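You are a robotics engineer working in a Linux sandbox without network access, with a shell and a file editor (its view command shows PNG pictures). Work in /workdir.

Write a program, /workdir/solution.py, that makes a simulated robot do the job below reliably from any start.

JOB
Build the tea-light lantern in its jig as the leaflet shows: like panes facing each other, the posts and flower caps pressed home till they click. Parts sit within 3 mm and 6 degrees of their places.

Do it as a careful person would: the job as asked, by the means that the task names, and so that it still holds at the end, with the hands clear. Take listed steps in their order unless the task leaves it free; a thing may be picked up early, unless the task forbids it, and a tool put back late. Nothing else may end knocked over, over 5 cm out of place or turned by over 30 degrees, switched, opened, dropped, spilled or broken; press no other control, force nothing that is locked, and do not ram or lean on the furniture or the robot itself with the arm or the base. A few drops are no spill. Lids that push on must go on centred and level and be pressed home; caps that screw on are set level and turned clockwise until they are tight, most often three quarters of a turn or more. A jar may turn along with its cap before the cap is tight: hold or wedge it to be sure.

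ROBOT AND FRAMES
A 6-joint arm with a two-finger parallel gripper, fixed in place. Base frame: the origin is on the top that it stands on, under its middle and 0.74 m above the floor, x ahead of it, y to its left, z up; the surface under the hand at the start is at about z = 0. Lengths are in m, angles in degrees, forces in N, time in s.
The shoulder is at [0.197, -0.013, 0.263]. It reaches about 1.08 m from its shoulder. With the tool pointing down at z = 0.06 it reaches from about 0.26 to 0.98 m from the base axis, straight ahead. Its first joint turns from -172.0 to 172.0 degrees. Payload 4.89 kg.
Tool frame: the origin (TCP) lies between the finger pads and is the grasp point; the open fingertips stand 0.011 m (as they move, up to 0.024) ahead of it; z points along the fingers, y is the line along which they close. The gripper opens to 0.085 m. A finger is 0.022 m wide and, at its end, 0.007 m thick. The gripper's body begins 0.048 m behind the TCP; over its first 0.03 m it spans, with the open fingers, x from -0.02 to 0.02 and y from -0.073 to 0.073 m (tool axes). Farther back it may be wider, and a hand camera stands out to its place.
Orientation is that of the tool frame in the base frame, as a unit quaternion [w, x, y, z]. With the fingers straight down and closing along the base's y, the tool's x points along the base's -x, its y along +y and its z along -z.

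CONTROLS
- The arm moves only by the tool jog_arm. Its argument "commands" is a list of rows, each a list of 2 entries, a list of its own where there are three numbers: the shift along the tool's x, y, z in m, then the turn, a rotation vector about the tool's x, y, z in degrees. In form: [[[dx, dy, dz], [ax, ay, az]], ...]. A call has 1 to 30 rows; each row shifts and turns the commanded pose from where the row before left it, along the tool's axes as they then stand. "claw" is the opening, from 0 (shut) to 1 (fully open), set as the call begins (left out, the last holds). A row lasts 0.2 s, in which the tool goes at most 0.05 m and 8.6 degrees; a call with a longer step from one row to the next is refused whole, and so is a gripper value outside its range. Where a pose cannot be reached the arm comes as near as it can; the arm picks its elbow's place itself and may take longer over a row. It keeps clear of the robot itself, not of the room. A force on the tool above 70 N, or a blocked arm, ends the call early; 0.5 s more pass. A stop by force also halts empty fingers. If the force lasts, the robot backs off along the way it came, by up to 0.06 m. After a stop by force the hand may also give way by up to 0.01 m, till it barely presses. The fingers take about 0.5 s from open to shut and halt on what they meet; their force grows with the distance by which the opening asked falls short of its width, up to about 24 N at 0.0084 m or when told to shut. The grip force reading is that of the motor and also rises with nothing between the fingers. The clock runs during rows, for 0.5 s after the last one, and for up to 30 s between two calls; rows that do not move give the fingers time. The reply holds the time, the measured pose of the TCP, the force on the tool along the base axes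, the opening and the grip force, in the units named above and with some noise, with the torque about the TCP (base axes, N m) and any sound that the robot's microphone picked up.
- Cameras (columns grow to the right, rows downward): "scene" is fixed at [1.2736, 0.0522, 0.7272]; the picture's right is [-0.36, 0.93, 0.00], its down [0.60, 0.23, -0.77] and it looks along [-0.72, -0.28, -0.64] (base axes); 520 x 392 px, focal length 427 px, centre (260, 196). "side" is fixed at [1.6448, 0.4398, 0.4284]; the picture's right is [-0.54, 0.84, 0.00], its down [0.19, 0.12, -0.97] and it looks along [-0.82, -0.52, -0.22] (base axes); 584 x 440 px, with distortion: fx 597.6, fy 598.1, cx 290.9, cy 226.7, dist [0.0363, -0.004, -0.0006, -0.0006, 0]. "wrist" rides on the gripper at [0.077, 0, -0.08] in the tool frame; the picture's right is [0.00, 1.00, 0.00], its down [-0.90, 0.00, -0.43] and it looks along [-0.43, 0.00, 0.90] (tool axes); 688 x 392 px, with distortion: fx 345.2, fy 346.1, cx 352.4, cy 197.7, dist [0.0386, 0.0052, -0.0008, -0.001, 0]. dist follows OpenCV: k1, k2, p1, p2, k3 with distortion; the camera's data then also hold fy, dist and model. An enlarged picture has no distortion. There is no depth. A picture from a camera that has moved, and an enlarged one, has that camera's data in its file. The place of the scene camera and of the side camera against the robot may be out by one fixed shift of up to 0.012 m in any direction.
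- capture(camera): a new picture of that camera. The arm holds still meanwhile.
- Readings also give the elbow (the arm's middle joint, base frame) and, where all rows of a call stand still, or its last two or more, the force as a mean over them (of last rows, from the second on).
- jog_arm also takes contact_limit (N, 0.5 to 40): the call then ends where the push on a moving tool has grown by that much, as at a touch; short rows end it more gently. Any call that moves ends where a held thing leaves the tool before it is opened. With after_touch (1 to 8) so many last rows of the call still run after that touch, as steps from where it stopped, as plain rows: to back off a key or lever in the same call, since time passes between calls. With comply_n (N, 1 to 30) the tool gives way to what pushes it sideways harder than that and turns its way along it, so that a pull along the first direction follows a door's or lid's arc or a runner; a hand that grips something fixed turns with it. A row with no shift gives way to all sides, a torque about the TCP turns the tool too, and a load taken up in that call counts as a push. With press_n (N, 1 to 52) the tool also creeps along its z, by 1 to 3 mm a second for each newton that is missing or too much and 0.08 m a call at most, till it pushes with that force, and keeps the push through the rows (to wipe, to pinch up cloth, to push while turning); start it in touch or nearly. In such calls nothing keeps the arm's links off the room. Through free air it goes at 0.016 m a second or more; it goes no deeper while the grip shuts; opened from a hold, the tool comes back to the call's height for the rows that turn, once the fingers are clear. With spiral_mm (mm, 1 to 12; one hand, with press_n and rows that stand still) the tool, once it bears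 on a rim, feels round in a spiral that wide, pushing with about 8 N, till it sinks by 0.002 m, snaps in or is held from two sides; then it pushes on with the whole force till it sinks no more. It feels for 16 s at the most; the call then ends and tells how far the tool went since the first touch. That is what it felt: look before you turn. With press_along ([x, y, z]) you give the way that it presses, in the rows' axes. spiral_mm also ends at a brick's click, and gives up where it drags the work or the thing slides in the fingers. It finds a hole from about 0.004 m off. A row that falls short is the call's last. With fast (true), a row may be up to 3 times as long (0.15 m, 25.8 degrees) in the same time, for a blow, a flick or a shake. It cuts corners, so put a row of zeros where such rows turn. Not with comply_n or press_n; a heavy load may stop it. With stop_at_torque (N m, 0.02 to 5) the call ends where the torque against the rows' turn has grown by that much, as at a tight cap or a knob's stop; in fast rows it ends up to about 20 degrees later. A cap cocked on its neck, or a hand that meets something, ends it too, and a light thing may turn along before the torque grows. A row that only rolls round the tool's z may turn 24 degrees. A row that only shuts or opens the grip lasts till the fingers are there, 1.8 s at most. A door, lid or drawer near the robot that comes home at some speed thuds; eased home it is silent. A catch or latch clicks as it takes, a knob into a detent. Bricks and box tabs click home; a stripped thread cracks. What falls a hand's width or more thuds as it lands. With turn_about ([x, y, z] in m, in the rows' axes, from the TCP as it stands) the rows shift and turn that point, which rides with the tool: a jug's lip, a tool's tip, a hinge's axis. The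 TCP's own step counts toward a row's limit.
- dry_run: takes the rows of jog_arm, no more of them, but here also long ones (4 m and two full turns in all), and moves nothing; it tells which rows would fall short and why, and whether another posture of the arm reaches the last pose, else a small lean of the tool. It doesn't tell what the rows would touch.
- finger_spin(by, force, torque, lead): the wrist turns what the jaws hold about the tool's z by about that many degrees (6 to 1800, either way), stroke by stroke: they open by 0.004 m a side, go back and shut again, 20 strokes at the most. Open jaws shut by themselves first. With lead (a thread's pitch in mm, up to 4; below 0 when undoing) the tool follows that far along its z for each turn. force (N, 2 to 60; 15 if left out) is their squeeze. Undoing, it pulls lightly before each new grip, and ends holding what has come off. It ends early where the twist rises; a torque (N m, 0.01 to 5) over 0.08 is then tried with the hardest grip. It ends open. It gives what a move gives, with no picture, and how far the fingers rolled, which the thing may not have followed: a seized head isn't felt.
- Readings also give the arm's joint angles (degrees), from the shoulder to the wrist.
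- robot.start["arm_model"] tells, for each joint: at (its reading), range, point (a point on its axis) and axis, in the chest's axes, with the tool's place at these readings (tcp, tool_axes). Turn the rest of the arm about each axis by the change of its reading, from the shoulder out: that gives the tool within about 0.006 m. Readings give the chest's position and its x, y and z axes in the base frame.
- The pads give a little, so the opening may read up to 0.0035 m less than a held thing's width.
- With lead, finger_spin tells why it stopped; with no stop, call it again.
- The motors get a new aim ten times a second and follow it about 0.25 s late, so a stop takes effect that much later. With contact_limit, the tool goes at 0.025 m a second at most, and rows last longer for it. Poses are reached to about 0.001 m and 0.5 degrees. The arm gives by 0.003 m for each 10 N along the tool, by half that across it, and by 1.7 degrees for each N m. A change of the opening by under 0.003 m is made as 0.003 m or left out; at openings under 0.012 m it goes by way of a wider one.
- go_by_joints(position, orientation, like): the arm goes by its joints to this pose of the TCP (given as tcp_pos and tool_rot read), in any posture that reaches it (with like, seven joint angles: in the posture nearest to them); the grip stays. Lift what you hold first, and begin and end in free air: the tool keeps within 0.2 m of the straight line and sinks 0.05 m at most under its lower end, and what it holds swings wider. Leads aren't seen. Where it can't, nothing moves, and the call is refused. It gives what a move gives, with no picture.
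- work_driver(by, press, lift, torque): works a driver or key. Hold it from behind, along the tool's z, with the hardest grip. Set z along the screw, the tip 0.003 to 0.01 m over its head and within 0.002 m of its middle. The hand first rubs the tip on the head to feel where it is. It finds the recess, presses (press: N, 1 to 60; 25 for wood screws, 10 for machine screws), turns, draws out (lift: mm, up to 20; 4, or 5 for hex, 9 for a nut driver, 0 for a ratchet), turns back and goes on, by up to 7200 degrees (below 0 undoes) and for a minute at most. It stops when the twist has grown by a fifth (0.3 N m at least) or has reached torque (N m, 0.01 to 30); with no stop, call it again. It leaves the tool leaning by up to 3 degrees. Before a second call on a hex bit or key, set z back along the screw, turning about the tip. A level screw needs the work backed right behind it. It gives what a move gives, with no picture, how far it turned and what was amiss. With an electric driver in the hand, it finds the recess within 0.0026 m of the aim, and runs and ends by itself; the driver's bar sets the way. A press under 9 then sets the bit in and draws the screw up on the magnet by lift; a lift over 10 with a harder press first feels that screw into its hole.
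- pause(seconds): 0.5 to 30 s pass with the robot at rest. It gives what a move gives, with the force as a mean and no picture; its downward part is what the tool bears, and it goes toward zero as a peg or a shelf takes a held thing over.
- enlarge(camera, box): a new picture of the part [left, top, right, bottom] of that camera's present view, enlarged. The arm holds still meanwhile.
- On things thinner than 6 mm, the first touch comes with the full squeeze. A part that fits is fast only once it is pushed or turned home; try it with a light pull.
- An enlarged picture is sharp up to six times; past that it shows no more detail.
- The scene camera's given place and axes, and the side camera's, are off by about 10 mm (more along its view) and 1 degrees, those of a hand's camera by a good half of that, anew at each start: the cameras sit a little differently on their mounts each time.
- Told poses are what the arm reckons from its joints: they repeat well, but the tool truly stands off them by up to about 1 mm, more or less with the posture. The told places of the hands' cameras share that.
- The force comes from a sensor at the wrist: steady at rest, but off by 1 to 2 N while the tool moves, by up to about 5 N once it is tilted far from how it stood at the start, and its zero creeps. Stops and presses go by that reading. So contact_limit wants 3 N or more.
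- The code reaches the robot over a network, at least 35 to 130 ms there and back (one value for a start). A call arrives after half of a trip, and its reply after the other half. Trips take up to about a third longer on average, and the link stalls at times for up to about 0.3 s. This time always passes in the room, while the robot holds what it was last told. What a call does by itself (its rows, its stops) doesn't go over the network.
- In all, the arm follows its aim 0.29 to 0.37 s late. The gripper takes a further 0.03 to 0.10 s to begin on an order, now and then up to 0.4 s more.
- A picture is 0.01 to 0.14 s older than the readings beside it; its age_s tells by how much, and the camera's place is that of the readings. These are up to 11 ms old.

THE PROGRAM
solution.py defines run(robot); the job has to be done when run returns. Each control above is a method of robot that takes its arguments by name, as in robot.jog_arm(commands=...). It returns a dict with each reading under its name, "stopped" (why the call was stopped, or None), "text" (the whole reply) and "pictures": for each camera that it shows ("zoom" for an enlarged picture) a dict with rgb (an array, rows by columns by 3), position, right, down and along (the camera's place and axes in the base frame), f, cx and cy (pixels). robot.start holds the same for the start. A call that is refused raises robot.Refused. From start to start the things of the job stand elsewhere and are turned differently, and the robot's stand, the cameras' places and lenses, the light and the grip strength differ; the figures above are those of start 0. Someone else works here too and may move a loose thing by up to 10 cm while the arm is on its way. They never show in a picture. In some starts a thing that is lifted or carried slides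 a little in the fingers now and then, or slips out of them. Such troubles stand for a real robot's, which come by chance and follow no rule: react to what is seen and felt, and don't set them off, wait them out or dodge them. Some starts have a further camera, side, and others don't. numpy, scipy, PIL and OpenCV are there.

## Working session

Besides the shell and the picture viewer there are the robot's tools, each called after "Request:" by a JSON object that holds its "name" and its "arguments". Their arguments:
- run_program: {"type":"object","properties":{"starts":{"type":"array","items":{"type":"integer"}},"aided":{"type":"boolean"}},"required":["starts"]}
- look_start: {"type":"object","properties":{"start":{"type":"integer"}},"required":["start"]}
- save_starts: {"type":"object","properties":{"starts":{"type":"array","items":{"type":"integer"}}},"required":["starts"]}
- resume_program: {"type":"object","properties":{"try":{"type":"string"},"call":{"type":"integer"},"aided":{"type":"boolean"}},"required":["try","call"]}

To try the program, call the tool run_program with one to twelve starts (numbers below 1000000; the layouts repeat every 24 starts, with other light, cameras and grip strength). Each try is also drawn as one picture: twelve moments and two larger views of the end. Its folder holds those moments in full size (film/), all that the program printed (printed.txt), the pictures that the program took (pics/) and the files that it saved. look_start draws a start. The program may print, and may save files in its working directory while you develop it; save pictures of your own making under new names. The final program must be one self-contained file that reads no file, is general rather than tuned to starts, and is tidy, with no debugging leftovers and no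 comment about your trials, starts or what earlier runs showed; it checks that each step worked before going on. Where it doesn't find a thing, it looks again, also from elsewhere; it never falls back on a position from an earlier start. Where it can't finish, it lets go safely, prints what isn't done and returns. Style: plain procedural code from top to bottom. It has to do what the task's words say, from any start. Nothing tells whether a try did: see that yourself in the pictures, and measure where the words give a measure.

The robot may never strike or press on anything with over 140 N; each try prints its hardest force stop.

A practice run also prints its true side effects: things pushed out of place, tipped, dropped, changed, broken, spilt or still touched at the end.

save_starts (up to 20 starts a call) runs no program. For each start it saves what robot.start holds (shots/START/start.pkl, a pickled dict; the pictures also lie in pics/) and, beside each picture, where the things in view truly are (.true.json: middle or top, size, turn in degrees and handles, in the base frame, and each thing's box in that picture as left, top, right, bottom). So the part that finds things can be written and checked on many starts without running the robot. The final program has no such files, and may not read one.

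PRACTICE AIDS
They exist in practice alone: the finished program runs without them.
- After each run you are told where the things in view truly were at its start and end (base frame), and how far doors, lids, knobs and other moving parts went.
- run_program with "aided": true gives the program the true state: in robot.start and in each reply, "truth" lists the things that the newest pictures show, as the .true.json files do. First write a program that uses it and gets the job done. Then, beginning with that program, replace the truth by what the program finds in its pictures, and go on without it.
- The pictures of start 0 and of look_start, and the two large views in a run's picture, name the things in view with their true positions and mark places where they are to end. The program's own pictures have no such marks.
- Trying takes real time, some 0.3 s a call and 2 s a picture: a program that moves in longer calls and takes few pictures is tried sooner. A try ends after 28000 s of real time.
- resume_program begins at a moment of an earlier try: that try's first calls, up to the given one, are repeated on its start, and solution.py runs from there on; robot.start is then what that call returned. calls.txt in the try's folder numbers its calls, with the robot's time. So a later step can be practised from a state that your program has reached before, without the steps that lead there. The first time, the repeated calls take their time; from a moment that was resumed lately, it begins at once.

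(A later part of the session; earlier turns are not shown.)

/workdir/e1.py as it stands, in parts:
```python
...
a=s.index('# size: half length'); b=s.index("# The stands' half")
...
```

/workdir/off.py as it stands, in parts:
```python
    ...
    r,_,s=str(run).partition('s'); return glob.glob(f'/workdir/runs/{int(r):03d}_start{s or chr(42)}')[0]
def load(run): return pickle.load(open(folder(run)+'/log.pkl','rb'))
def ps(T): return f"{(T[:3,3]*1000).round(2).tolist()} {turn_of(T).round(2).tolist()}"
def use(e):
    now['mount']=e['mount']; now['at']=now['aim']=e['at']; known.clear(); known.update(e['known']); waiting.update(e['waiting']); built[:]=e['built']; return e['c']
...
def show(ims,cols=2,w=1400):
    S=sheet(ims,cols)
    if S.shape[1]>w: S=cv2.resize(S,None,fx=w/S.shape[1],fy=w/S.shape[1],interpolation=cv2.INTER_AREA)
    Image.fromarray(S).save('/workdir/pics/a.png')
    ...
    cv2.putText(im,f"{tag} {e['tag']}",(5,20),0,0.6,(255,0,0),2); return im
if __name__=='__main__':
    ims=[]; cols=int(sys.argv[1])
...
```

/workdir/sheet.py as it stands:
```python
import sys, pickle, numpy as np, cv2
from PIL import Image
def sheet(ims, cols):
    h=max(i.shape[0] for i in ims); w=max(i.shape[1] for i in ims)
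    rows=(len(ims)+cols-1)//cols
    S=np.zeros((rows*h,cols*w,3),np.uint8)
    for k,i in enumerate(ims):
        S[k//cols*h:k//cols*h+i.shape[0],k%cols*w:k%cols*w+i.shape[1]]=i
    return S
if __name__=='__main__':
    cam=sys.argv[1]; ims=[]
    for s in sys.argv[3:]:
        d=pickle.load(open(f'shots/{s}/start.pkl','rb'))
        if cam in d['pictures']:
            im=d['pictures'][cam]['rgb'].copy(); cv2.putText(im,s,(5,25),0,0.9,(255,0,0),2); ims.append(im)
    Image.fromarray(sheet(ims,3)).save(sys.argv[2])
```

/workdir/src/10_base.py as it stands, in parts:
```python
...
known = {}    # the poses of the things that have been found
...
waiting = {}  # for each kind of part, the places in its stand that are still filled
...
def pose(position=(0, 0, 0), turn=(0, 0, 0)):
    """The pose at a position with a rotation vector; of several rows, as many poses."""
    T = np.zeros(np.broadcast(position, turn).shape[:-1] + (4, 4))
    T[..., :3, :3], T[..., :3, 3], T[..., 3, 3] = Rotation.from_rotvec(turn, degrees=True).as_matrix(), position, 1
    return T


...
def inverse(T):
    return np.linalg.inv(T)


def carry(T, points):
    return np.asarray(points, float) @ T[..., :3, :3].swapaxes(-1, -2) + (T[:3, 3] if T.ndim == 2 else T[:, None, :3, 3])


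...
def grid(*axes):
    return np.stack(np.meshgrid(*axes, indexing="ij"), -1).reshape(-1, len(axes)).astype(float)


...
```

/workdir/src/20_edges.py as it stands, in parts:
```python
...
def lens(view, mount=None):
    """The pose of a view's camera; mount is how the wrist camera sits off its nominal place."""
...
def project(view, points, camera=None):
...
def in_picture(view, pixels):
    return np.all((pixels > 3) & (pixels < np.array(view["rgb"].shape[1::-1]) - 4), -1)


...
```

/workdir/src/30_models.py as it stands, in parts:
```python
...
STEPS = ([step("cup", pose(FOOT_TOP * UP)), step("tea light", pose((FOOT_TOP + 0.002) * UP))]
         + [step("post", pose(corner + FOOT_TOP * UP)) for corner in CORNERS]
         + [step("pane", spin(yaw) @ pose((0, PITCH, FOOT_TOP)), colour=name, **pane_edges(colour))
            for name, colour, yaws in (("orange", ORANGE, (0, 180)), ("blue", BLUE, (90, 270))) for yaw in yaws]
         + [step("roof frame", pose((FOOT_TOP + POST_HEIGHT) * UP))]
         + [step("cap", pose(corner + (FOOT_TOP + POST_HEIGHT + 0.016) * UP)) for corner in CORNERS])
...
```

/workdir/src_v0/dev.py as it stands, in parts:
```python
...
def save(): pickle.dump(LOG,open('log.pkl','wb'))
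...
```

Request:
{"name": "run_program", "arguments": {"starts": [0,1,2,4,5,7], "aided": true}}

```text
start 0: the program ran to its end; ended at 719 s after 429 calls; force stops 0; side effects: none; picture: runs/025_start0/film.png
truly, at the start (base frame, m): brass cup middle [0.489, -0.433, 0.006], turned 7.0 degrees; pink tea light middle [0.929, -0.476, 0.008], turned -53.0 degrees; orange pane middle [0.347, -0.329, 0.054], turned -162.0 degrees; blue pane middle [0.238, -0.364, 0.054], turned -162.0 degrees; orange pane middle [0.255, -0.418, 0.054], turned -162.0 degrees; blue pane middle [0.364, -0.384, 0.054], turned -162.0 degrees; roof frame middle [0.777, -0.284, 0.011], turned -53.0 degrees; corner post middle [0.496, -0.146, 0.068], turned 163.0 degrees; corner post middle [0.443, -0.13, 0.068], turned 163.0 degrees; corner post middle [0.39, -0.114, 0.068], turned 163.0 degrees; corner post middle [0.338, -0.098, 0.068], turned 163.0 degrees; flower cap middle [0.935, -0.227, 0.026], turned 180.0 degrees; flower cap middle [0.935, -0.279, 0.026], turned -130.0 degrees; flower cap middle [0.935, -0.331, 0.026], turned -80.0 degrees; flower cap middle [0.935, -0.383, 0.026], turned -30.0 degrees; pane stand middle [0.301, -0.374, 0.013], turned -162.0 degrees
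truly, at the end (base frame, m): brass cup middle [0.501, -0.407, 0.006], turned 8.0 degrees; pink tea light middle [0.825, -0.424, 0.008], turned -51.0 degrees; orange pane middle [0.386, -0.238, 0.002], turned -114.0 degrees; blue pane middle [0.435, -0.264, 0.018], turned 114.0 degrees; orange pane middle [0.043, -0.533, 0.002], turned 11.0 degrees; blue pane middle [0.584, -0.439, 0.006], turned -129.0 degrees; roof frame middle [0.701, -0.353, 0.022], turned -71.0 degrees; corner post middle [0.563, -0.153, 0.02], turned 86.0 degrees; corner post middle [0.587, -0.058, 0.009], turned 118.0 degrees; corner post middle [0.441, -0.384, 0.009], turned 96.0 degrees; corner post middle [0.338, -0.099, 0.068], turned 163.0 degrees; flower cap middle [0.525, -0.248, 0.03], turned 165.0 degrees; flower cap middle [0.505, -0.353, 0.03], turned -16.0 degrees; flower cap middle [0.672, -0.482, 0.003], turned -69.0 degrees; flower cap middle [1.055, -0.355, 0.003], turned -94.0 degrees; lantern foot middle [0.55, -0.285, 0.02], turned 180.0 degrees

start 1: the program ran to its end; ended at 608 s after 383 calls; force stops 0; side effects: none; picture: runs/025_start1/film.png
truly, at the start (base frame, m): brass cup middle [0.801, -0.182, 0.006], turned 99.0 degrees; pink tea light middle [1.06, -0.291, 0.008], turned 101.0 degrees; orange pane middle [0.376, -0.398, 0.054], turned -173.0 degrees; blue pane middle [0.261, -0.411, 0.054], turned -173.0 degrees; orange pane middle [0.268, -0.468, 0.054], turned -173.0 degrees; blue pane middle [0.382, -0.454, 0.054], turned -173.0 degrees; roof frame middle [0.543, -0.082, 0.011], turned 176.0 degrees; corner post middle [0.402, -0.294, 0.068], turned -172.0 degrees; corner post middle [0.347, -0.302, 0.068], turned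 -172.0 degrees; corner post middle [0.293, -0.31, 0.068], turned -172.0 degrees; corner post middle [0.238, -0.318, 0.068], turned -172.0 degrees; flower cap middle [0.941, -0.238, 0.026], turned -180.0 degrees; flower cap middle [0.941, -0.29, 0.026], turned -130.0 degrees; flower cap middle [0.942, -0.342, 0.026], turned -80.0 degrees; flower cap middle [0.942, -0.394, 0.026], turned -30.0 degrees; lantern foot middle [0.55, -0.285, 0.02], turned 180.0 degrees
truly, at the end (base frame, m): brass cup middle [0.796, -0.179, 0.006], turned 92.0 degrees; pink tea light middle [0.764, -0.319, 0.008], turned 93.0 degrees; orange pane middle [0.233, -0.413, 0.069], turned 98.0 degrees; blue pane middle [0.261, -0.412, 0.054], turned -173.0 degrees; orange pane middle [0.107, -0.543, 0.002], turned 93.0 degrees; blue pane middle [0.443, -0.307, 0.025], turned -101.0 degrees; roof frame middle [0.546, -0.068, 0.011], turned 160.0 degrees; corner post middle [0.379, -0.217, 0.018], turned -166.0 degrees; corner post middle [0.347, -0.301, 0.068], turned -172.0 degrees; corner post middle [0.306, -0.307, 0.068], turned -172.0 degrees; corner post middle [0.288, -0.33, 0.029], turned -68.0 degrees; flower cap middle [0.881, -0.37, 0.003], turned 154.0 degrees; flower cap middle [0.845, -0.291, 0.003], turned -131.0 degrees; flower cap middle [0.833, -0.34, 0.003], turned -84.0 degrees; flower cap middle [0.707, -0.373, 0.003], turned -34.0 degrees; lantern foot middle [0.55, -0.285, 0.02], turned 180.0 degrees

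start 2: the program ran to its end; ended at 699 s after 434 calls; force stops 0; side effects: none; picture: runs/025_start2/film.png
truly, at the start (base frame, m): brass cup middle [0.639, -0.122, 0.006], turned 7.0 degrees; pink tea light middle [0.542, -0.1, 0.008], turned -101.0 degrees; orange pane middle [0.394, -0.388, 0.054], turned -175.0 degrees; blue pane middle [0.279, -0.399, 0.054], turned -175.0 degrees; orange pane middle [0.284, -0.456, 0.054], turned -175.0 degrees; blue pane middle [0.399, -0.445, 0.054], turned -175.0 degrees; roof frame middle [0.715, -0.258, 0.011], turned -177.0 degrees; corner post middle [0.406, -0.176, 0.068], turned 163.0 degrees; corner post middle [0.354, -0.16, 0.068], turned 163.0 degrees; corner post middle [0.301, -0.144, 0.068], turned 163.0 degrees; corner post middle [0.249, -0.128, 0.068], turned 163.0 degrees; flower cap middle [0.924, -0.175, 0.026], turned 167.0 degrees; flower cap middle [0.912, -0.226, 0.026], turned -143.0 degrees; flower cap middle [0.9, -0.276, 0.026], turned -93.0 degrees; flower cap middle [0.889, -0.327, 0.026], turned -43.0 degrees; post stand middle [0.327, -0.152, 0.01], turned 163.0 degrees
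truly, at the end (base frame, m): brass cup middle [0.646, -0.124, 0.006], turned 28.0 degrees; pink tea light middle [0.545, -0.133, 0.008], turned -106.0 degrees; orange pane middle [0.373, -0.407, 0.028], turned 178.0 degrees; blue pane middle [0.512, -0.47, 0.005], turned -104.0 degrees; orange pane middle [0.538, -0.474, 0.002], turned -95.0 degrees; blue pane middle [0.645, -0.415, 0.007], turned -18.0 degrees; roof frame middle [0.725, -0.269, 0.015], turned -165.0 degrees; corner post middle [0.418, -0.279, 0.009], turned -89.0 degrees; corner post middle [0.349, -0.237, 0.02], turned -107.0 degrees; corner post middle [0.352, -0.089, 0.009], turned 88.0 degrees; corner post middle [0.249, -0.128, 0.068], turned 163.0 degrees; flower cap middle [0.534, -0.23, 0.03], turned 150.0 degrees; flower cap middle [0.697, -0.293, 0.003], turned 2.0 degrees; flower cap middle [0.597, -0.4, 0.01], turned 144.0 degrees; flower cap middle [0.828, -0.323, 0.003], turned -47.0 degrees; lantern foot middle [0.55, -0.285, 0.02], turned -180.0 degrees

start 4: the program ran to its end; ended at 658 s after 426 calls; force stops 0; side effects: none; picture: runs/025_start4/film.png
truly, at the start (base frame, m): brass cup middle [0.708, -0.192, 0.006], turned 113.0 degrees; pink tea light middle [0.751, -0.099, 0.008], turned 116.0 degrees; orange pane middle [0.34, -0.332, 0.054], turned -150.0 degrees; blue pane middle [0.241, -0.39, 0.054], turned -150.0 degrees; orange pane middle [0.27, -0.439, 0.054], turned -150.0 degrees; blue pane middle [0.369, -0.381, 0.054], turned -150.0 degrees; roof frame middle [0.783, -0.421, 0.011], turned 94.0 degrees; corner post middle [0.474, -0.085, 0.068], turned -155.0 degrees; corner post middle [0.424, -0.108, 0.068], turned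 -155.0 degrees; corner post middle [0.374, -0.131, 0.068], turned -155.0 degrees; corner post middle [0.324, -0.155, 0.068], turned -155.0 degrees; flower cap middle [0.965, -0.148, 0.026], turned 168.0 degrees; flower cap middle [0.955, -0.199, 0.026], turned -142.0 degrees; flower cap middle [0.944, -0.25, 0.026], turned -92.0 degrees; flower cap middle [0.933, -0.301, 0.026], turned -42.0 degrees; lantern foot middle [0.55, -0.285, 0.02], turned 180.0 degrees
truly, at the end (base frame, m):

start 5: the program ran to its end; ended at 654 s after 417 calls; force stops 0; side effects: none; picture: runs/025_start5/film.png
truly, at the start (base frame, m): brass cup middle [0.412, -0.315, 0.006], turned -73.0 degrees; pink tea light middle [0.283, 0.003, 0.008], turned -91.0 degrees; orange pane middle [0.815, -0.124, 0.054], turned 9.0 degrees; blue pane middle [0.928, -0.106, 0.054], turned 9.0 degrees; orange pane middle [0.919, -0.05, 0.054], turned 9.0 degrees; blue pane middle [0.806, -0.068, 0.054], turned 9.0 degrees; roof frame middle [0.434, -0.055, 0.011], turned -111.0 degrees; corner post middle [0.812, -0.309, 0.068], turned 0.0 degrees; corner post middle [0.867, -0.31, 0.068], turned 0.0 degrees; corner post middle [0.922, -0.31, 0.068], turned 0.0 degrees; corner post middle [0.977, -0.31, 0.068], turned 0.0 degrees; flower cap middle [0.278, -0.353, 0.026], turned 5.0 degrees; flower cap middle [0.273, -0.301, 0.026], turned 55.0 degrees; flower cap middle [0.269, -0.25, 0.026], turned 105.0 degrees; flower cap middle [0.265, -0.198, 0.026], turned 155.0 degrees; leaflet middle [0.539, 0.17, 0.133], turned -4.0 degrees
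truly, at the end (base frame, m):

start 7: the program ran to its end; ended at 685 s after 434 calls; force stops 0; side effects: none; picture: runs/025_start7/film.png
truly, at the start (base frame, m): brass cup middle [0.472, 0.347, 0.006], turned -17.0 degrees; pink tea light middle [0.565, 0.422, 0.008], turned -103.0 degrees; orange pane middle [0.435, 0.005, 0.054], turned -117.0 degrees; blue pane middle [0.383, -0.098, 0.054], turned -117.0 degrees; orange pane middle [0.433, -0.124, 0.054], turned -117.0 degrees; blue pane middle [0.486, -0.021, 0.054], turned -117.0 degrees; roof frame middle [0.772, 0.324, 0.011], turned 106.0 degrees; corner post middle [0.4, 0.181, 0.068], turned -159.0 degrees; corner post middle [0.349, 0.161, 0.068], turned -159.0 degrees; corner post middle [0.297, 0.141, 0.068], turned -159.0 degrees; corner post middle [0.246, 0.121, 0.068], turned -159.0 degrees; flower cap middle [0.748, 0.584, 0.026], turned -138.0 degrees; flower cap middle [0.782, 0.545, 0.026], turned -88.0 degrees; flower cap middle [0.817, 0.506, 0.026], turned -38.0 degrees; flower cap middle [0.852, 0.468, 0.026], turned 12.0 degrees; pane stand middle [0.434, -0.059, 0.013], turned -117.0 degrees
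truly, at the end (base frame, m): brass cup middle [0.519, 0.309, 0.006], turned -19.0 degrees; pink tea light middle [0.57, 0.439, 0.008], turned -104.0 degrees; orange pane middle [0.481, 0.097, 0.026], turned -180.0 degrees; blue pane middle [0.611, -0.029, 0.043], turned -68.0 degrees; orange pane middle [0.664, 0.172, 0.07], turned -56.0 degrees; blue pane middle [0.556, -0.04, 0.016], turned -169.0 degrees; roof frame middle [0.765, 0.282, 0.011], turned 96.0 degrees; corner post middle [0.454, 0.135, 0.014], turned 147.0 degrees; corner post middle [0.412, 0.175, 0.08], turned -168.0 degrees; corner post middle [0.349, 0.143, 0.029], turned -35.0 degrees; corner post middle [0.246, 0.121, 0.068], turned -159.0 degrees; flower cap middle [0.692, 0.488, 0.003], turned -45.0 degrees; flower cap middle [0.81, 0.588, 0.003], turned 95.0 degrees; flower cap middle [0.669, 0.463, 0.003], turned -165.0 degrees; flower cap middle [0.645, 0.297, 0.003], turned -165.0 degrees; peg strip middle [0.8, 0.526, 0.014], turned -138.0 degrees
```

```bash
cd /workdir && cat > st.py <<'EOF'
from off import *
def strays(*runs):
    out=[]
    for r in runs:
        for d in sorted(glob.glob(f'/workdir/runs/{r:03d}_start*')):
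            for i,e in enumerate(pickle.load(open(d+'/log.pkl','rb'))):
                if e['tag']=='stray': e['id']=f"{r}s{d.split('start')[1]}:{i}"; e['part']=STEPS[e['k']]; out.append(e)
    return out
def crop(v,c,r,size=(232,232)):
    p=project(v,np.array(c)); w=r*v['f']/np.linalg.norm(lens(v)[:3,3]-c); M=np.array([[size[0]/2/w,0,size[0]/2-p[0]*size[0]/2/w],[0,size[0]/2/w,size[1]/2-p[1]*size[0]/2/w]])
    return cv2.warpAffine(v['rgb'],M,size,flags=cv2.INTER_LINEAR)
if __name__=='__main__':
    ims=[]
    for e in strays(25):
        if e['part']['kind'].split()[0] not in sys.argv[1:]: continue
        use(e); t=e['true']; im=crop(e['near'][0],t['centre'],.1 if e['part']['kind'] in('pane','post','roof frame') else .04)
        cv2.putText(im,f"{e['id']} z{t['centre'][2]*1000:.0f} t{t['tilt']}",(3,14),0,.5,(255,255,0),2); ims.append(im)
    show(ims,6)
EOF
python3 st.py pane; grep -h XX runs/025*/out.txt | grep -v '[0-9]$'
```

```text
  183 XX pane the hand has no room or reach for it
  556 XX post the post is not where it was seen
  561 XX pane the hand has no room or reach for it
  657 XX roof frame not in sight
  527 XX cap the hand has no room or reach for it
  654 XX roof frame not in sight
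```

View /workdir/pics/a.png

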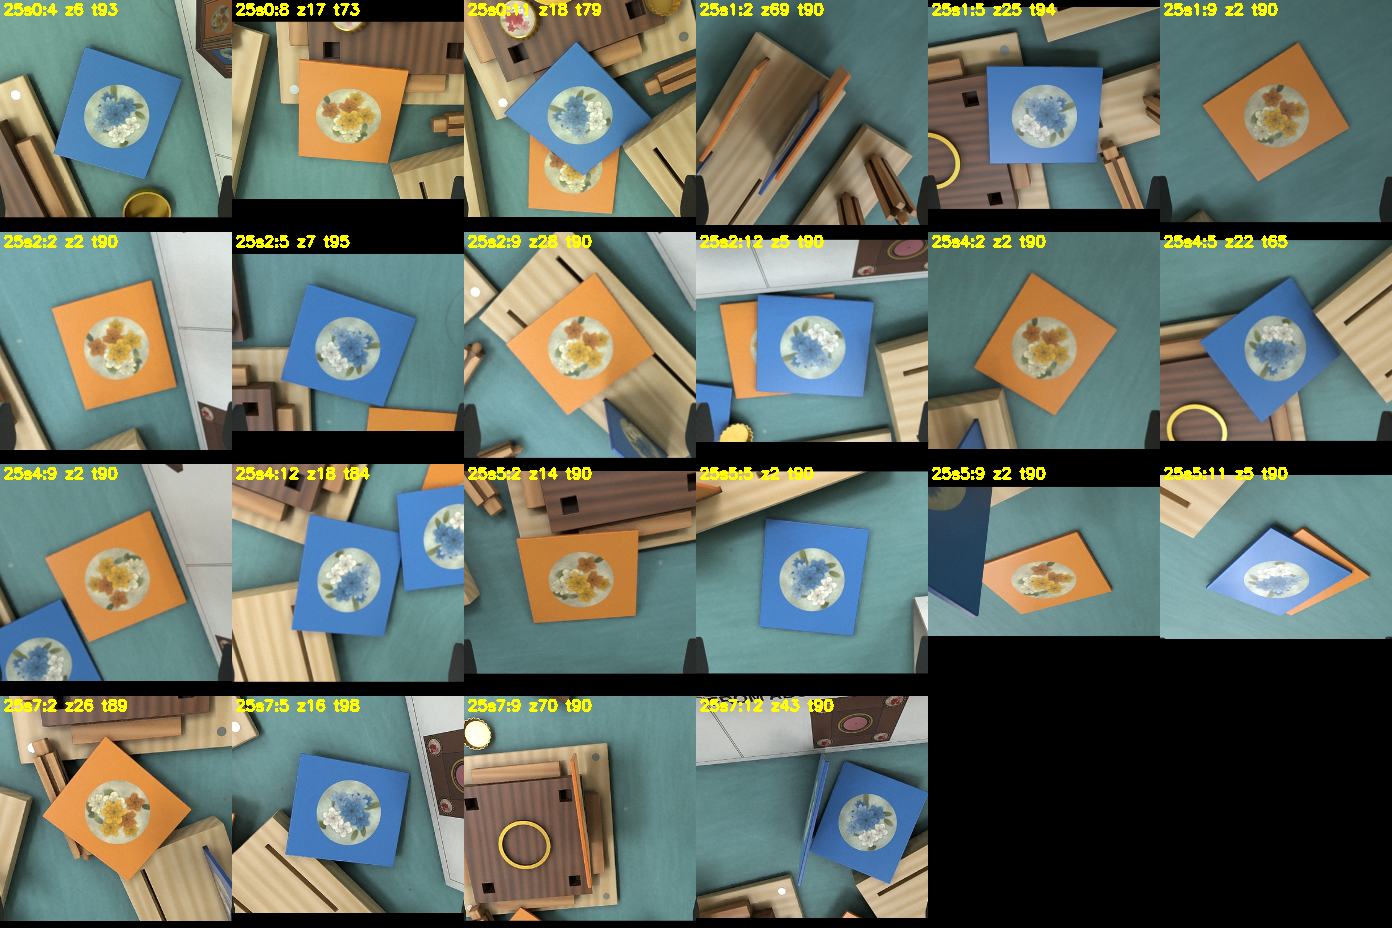

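```bash
cd /workdir && python3 st.py cap cup tea && cp pics/a.png pics/b.png && python3 st.py post roof
```

```text
(no output)
```

View /workdir/pics/b.png

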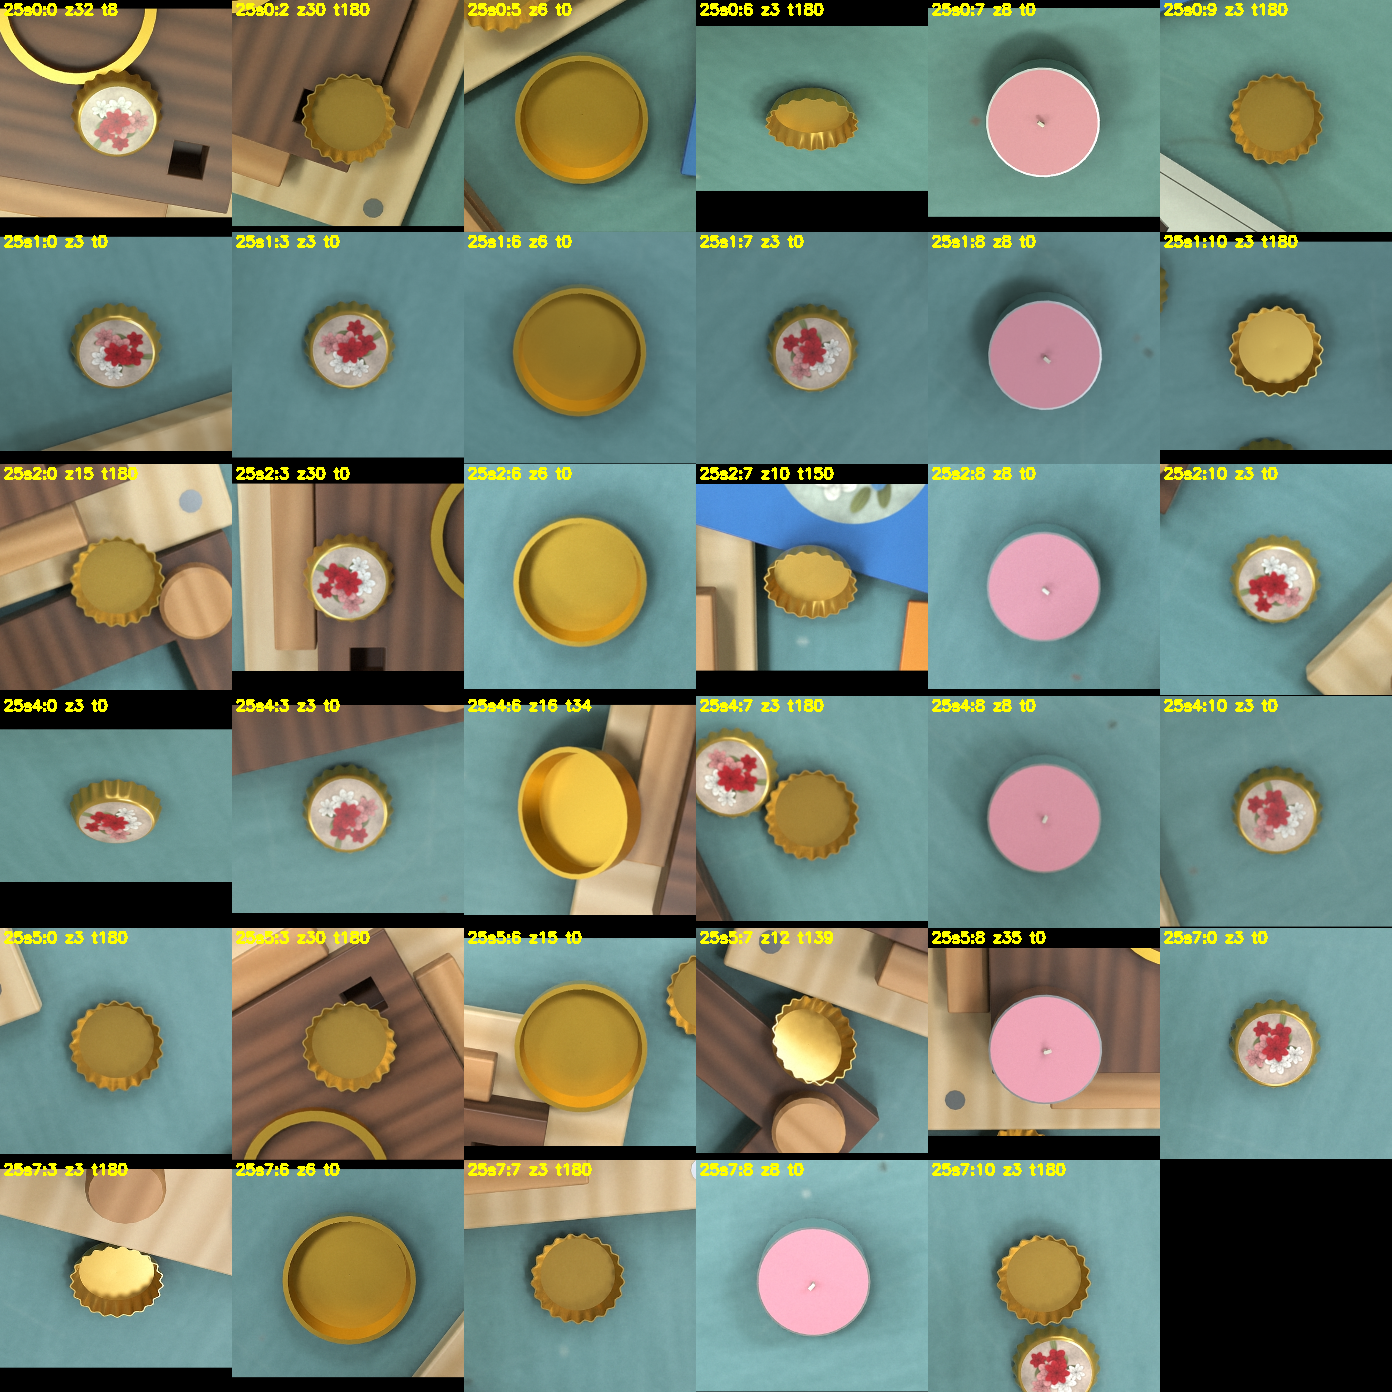

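View /workdir/pics/a.png

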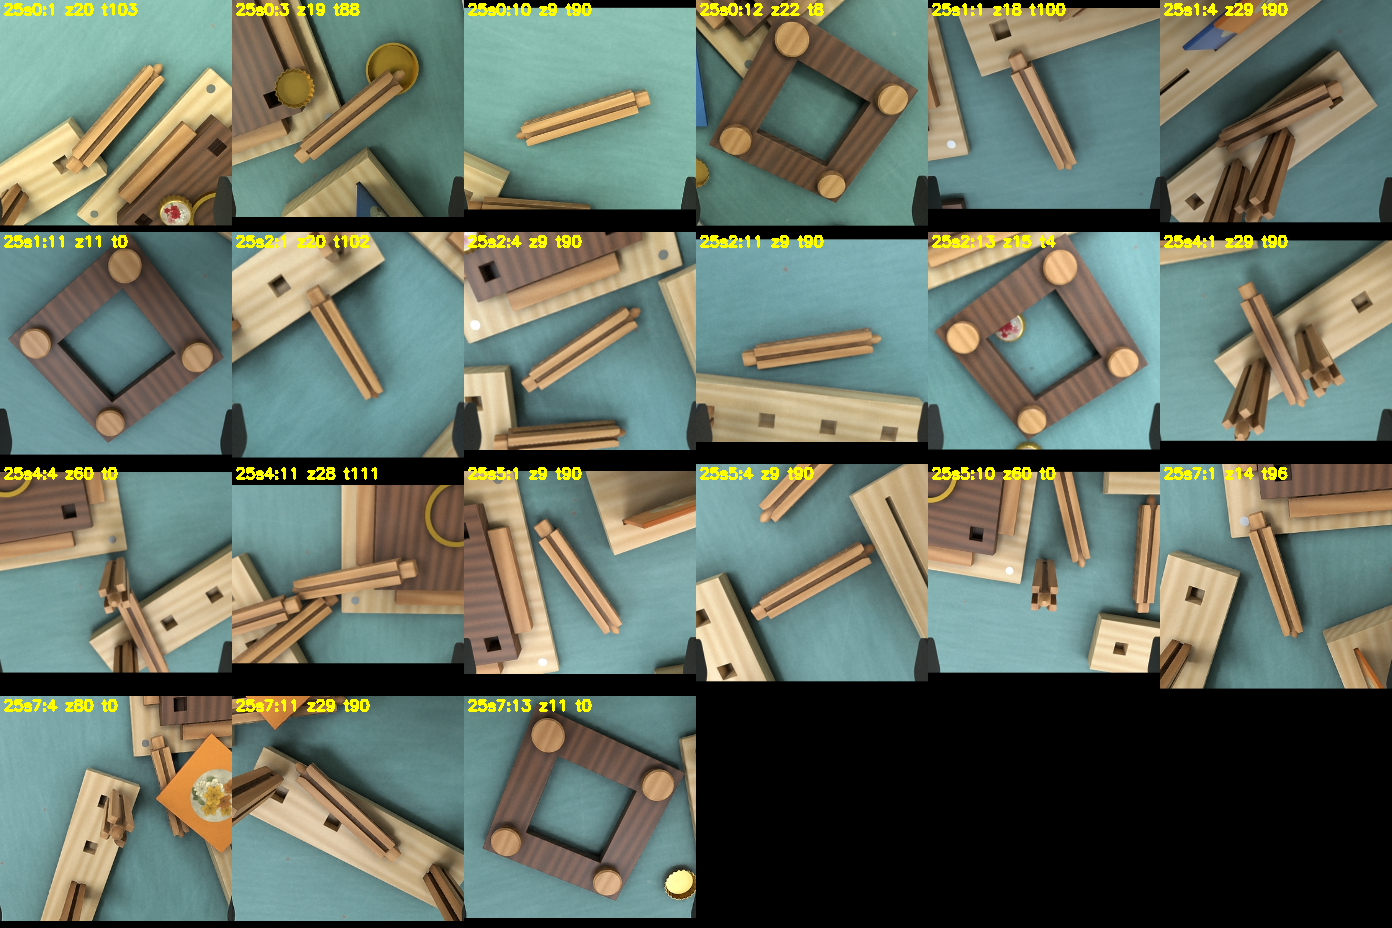

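```bash
cd /workdir && cat > t24.py <<'EOF'
from st import *
C=[]
for e in strays(25):
    use(e)
    if 'pane' not in known: continue
    for v in e['far']+e['near']:
        for slot in waiting['pane']:
            T=known['pane']@pose(slot); c=carry(inverse(T),lens(v)[:3,3])-[0,0,.048]
            P=carry(T,grid(np.linspace(.1,-.004,156),[0],np.linspace(-.05,.05,150))[:,::-1]); px=project(v,P)
            if in_picture(v,px).all(): C.append((abs(c[1])/np.linalg.norm(c)**2*v['f'],e['id'],np.sign(c[1]),tuple(slot),cv2.remap(v['rgb'],np.float32(px.reshape(156,150,2)),None,cv2.INTER_CUBIC)))
C.sort(key=lambda c:-c[0]); ims=[]; seen=set()
for s,i,side,slot,im in C:
    k=(i.split(':')[0],side,slot)
    if k in seen: continue
    seen.add(k); im=im.copy(); cv2.putText(im,f'{i} {side:+.0f}',(2,12),0,.4,(255,255,255),1); ims.append(im)
e=strays(25)[0]; use(e); top=[]
for v in e['far']:
    P=carry(known['foot'],grid(np.linspace(.11,-.11,440),np.linspace(-.11,.11,440),[.021])[:,[1,0,2]]); top.append(cv2.remap(v['rgb'],np.float32(project(v,P).reshape(440,440,2)),None,cv2.INTER_CUBIC))
A=sheet(ims[:18],9); B=np.hstack(top); W=max(A.shape[1],B.shape[1]); Image.fromarray(np.vstack([np.pad(x,((0,0),(0,W-x.shape[1]),(0,0))) for x in(A,B)])).save('pics/a.png')
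EOF
python3 t24.py
```

```text
(no output)
```

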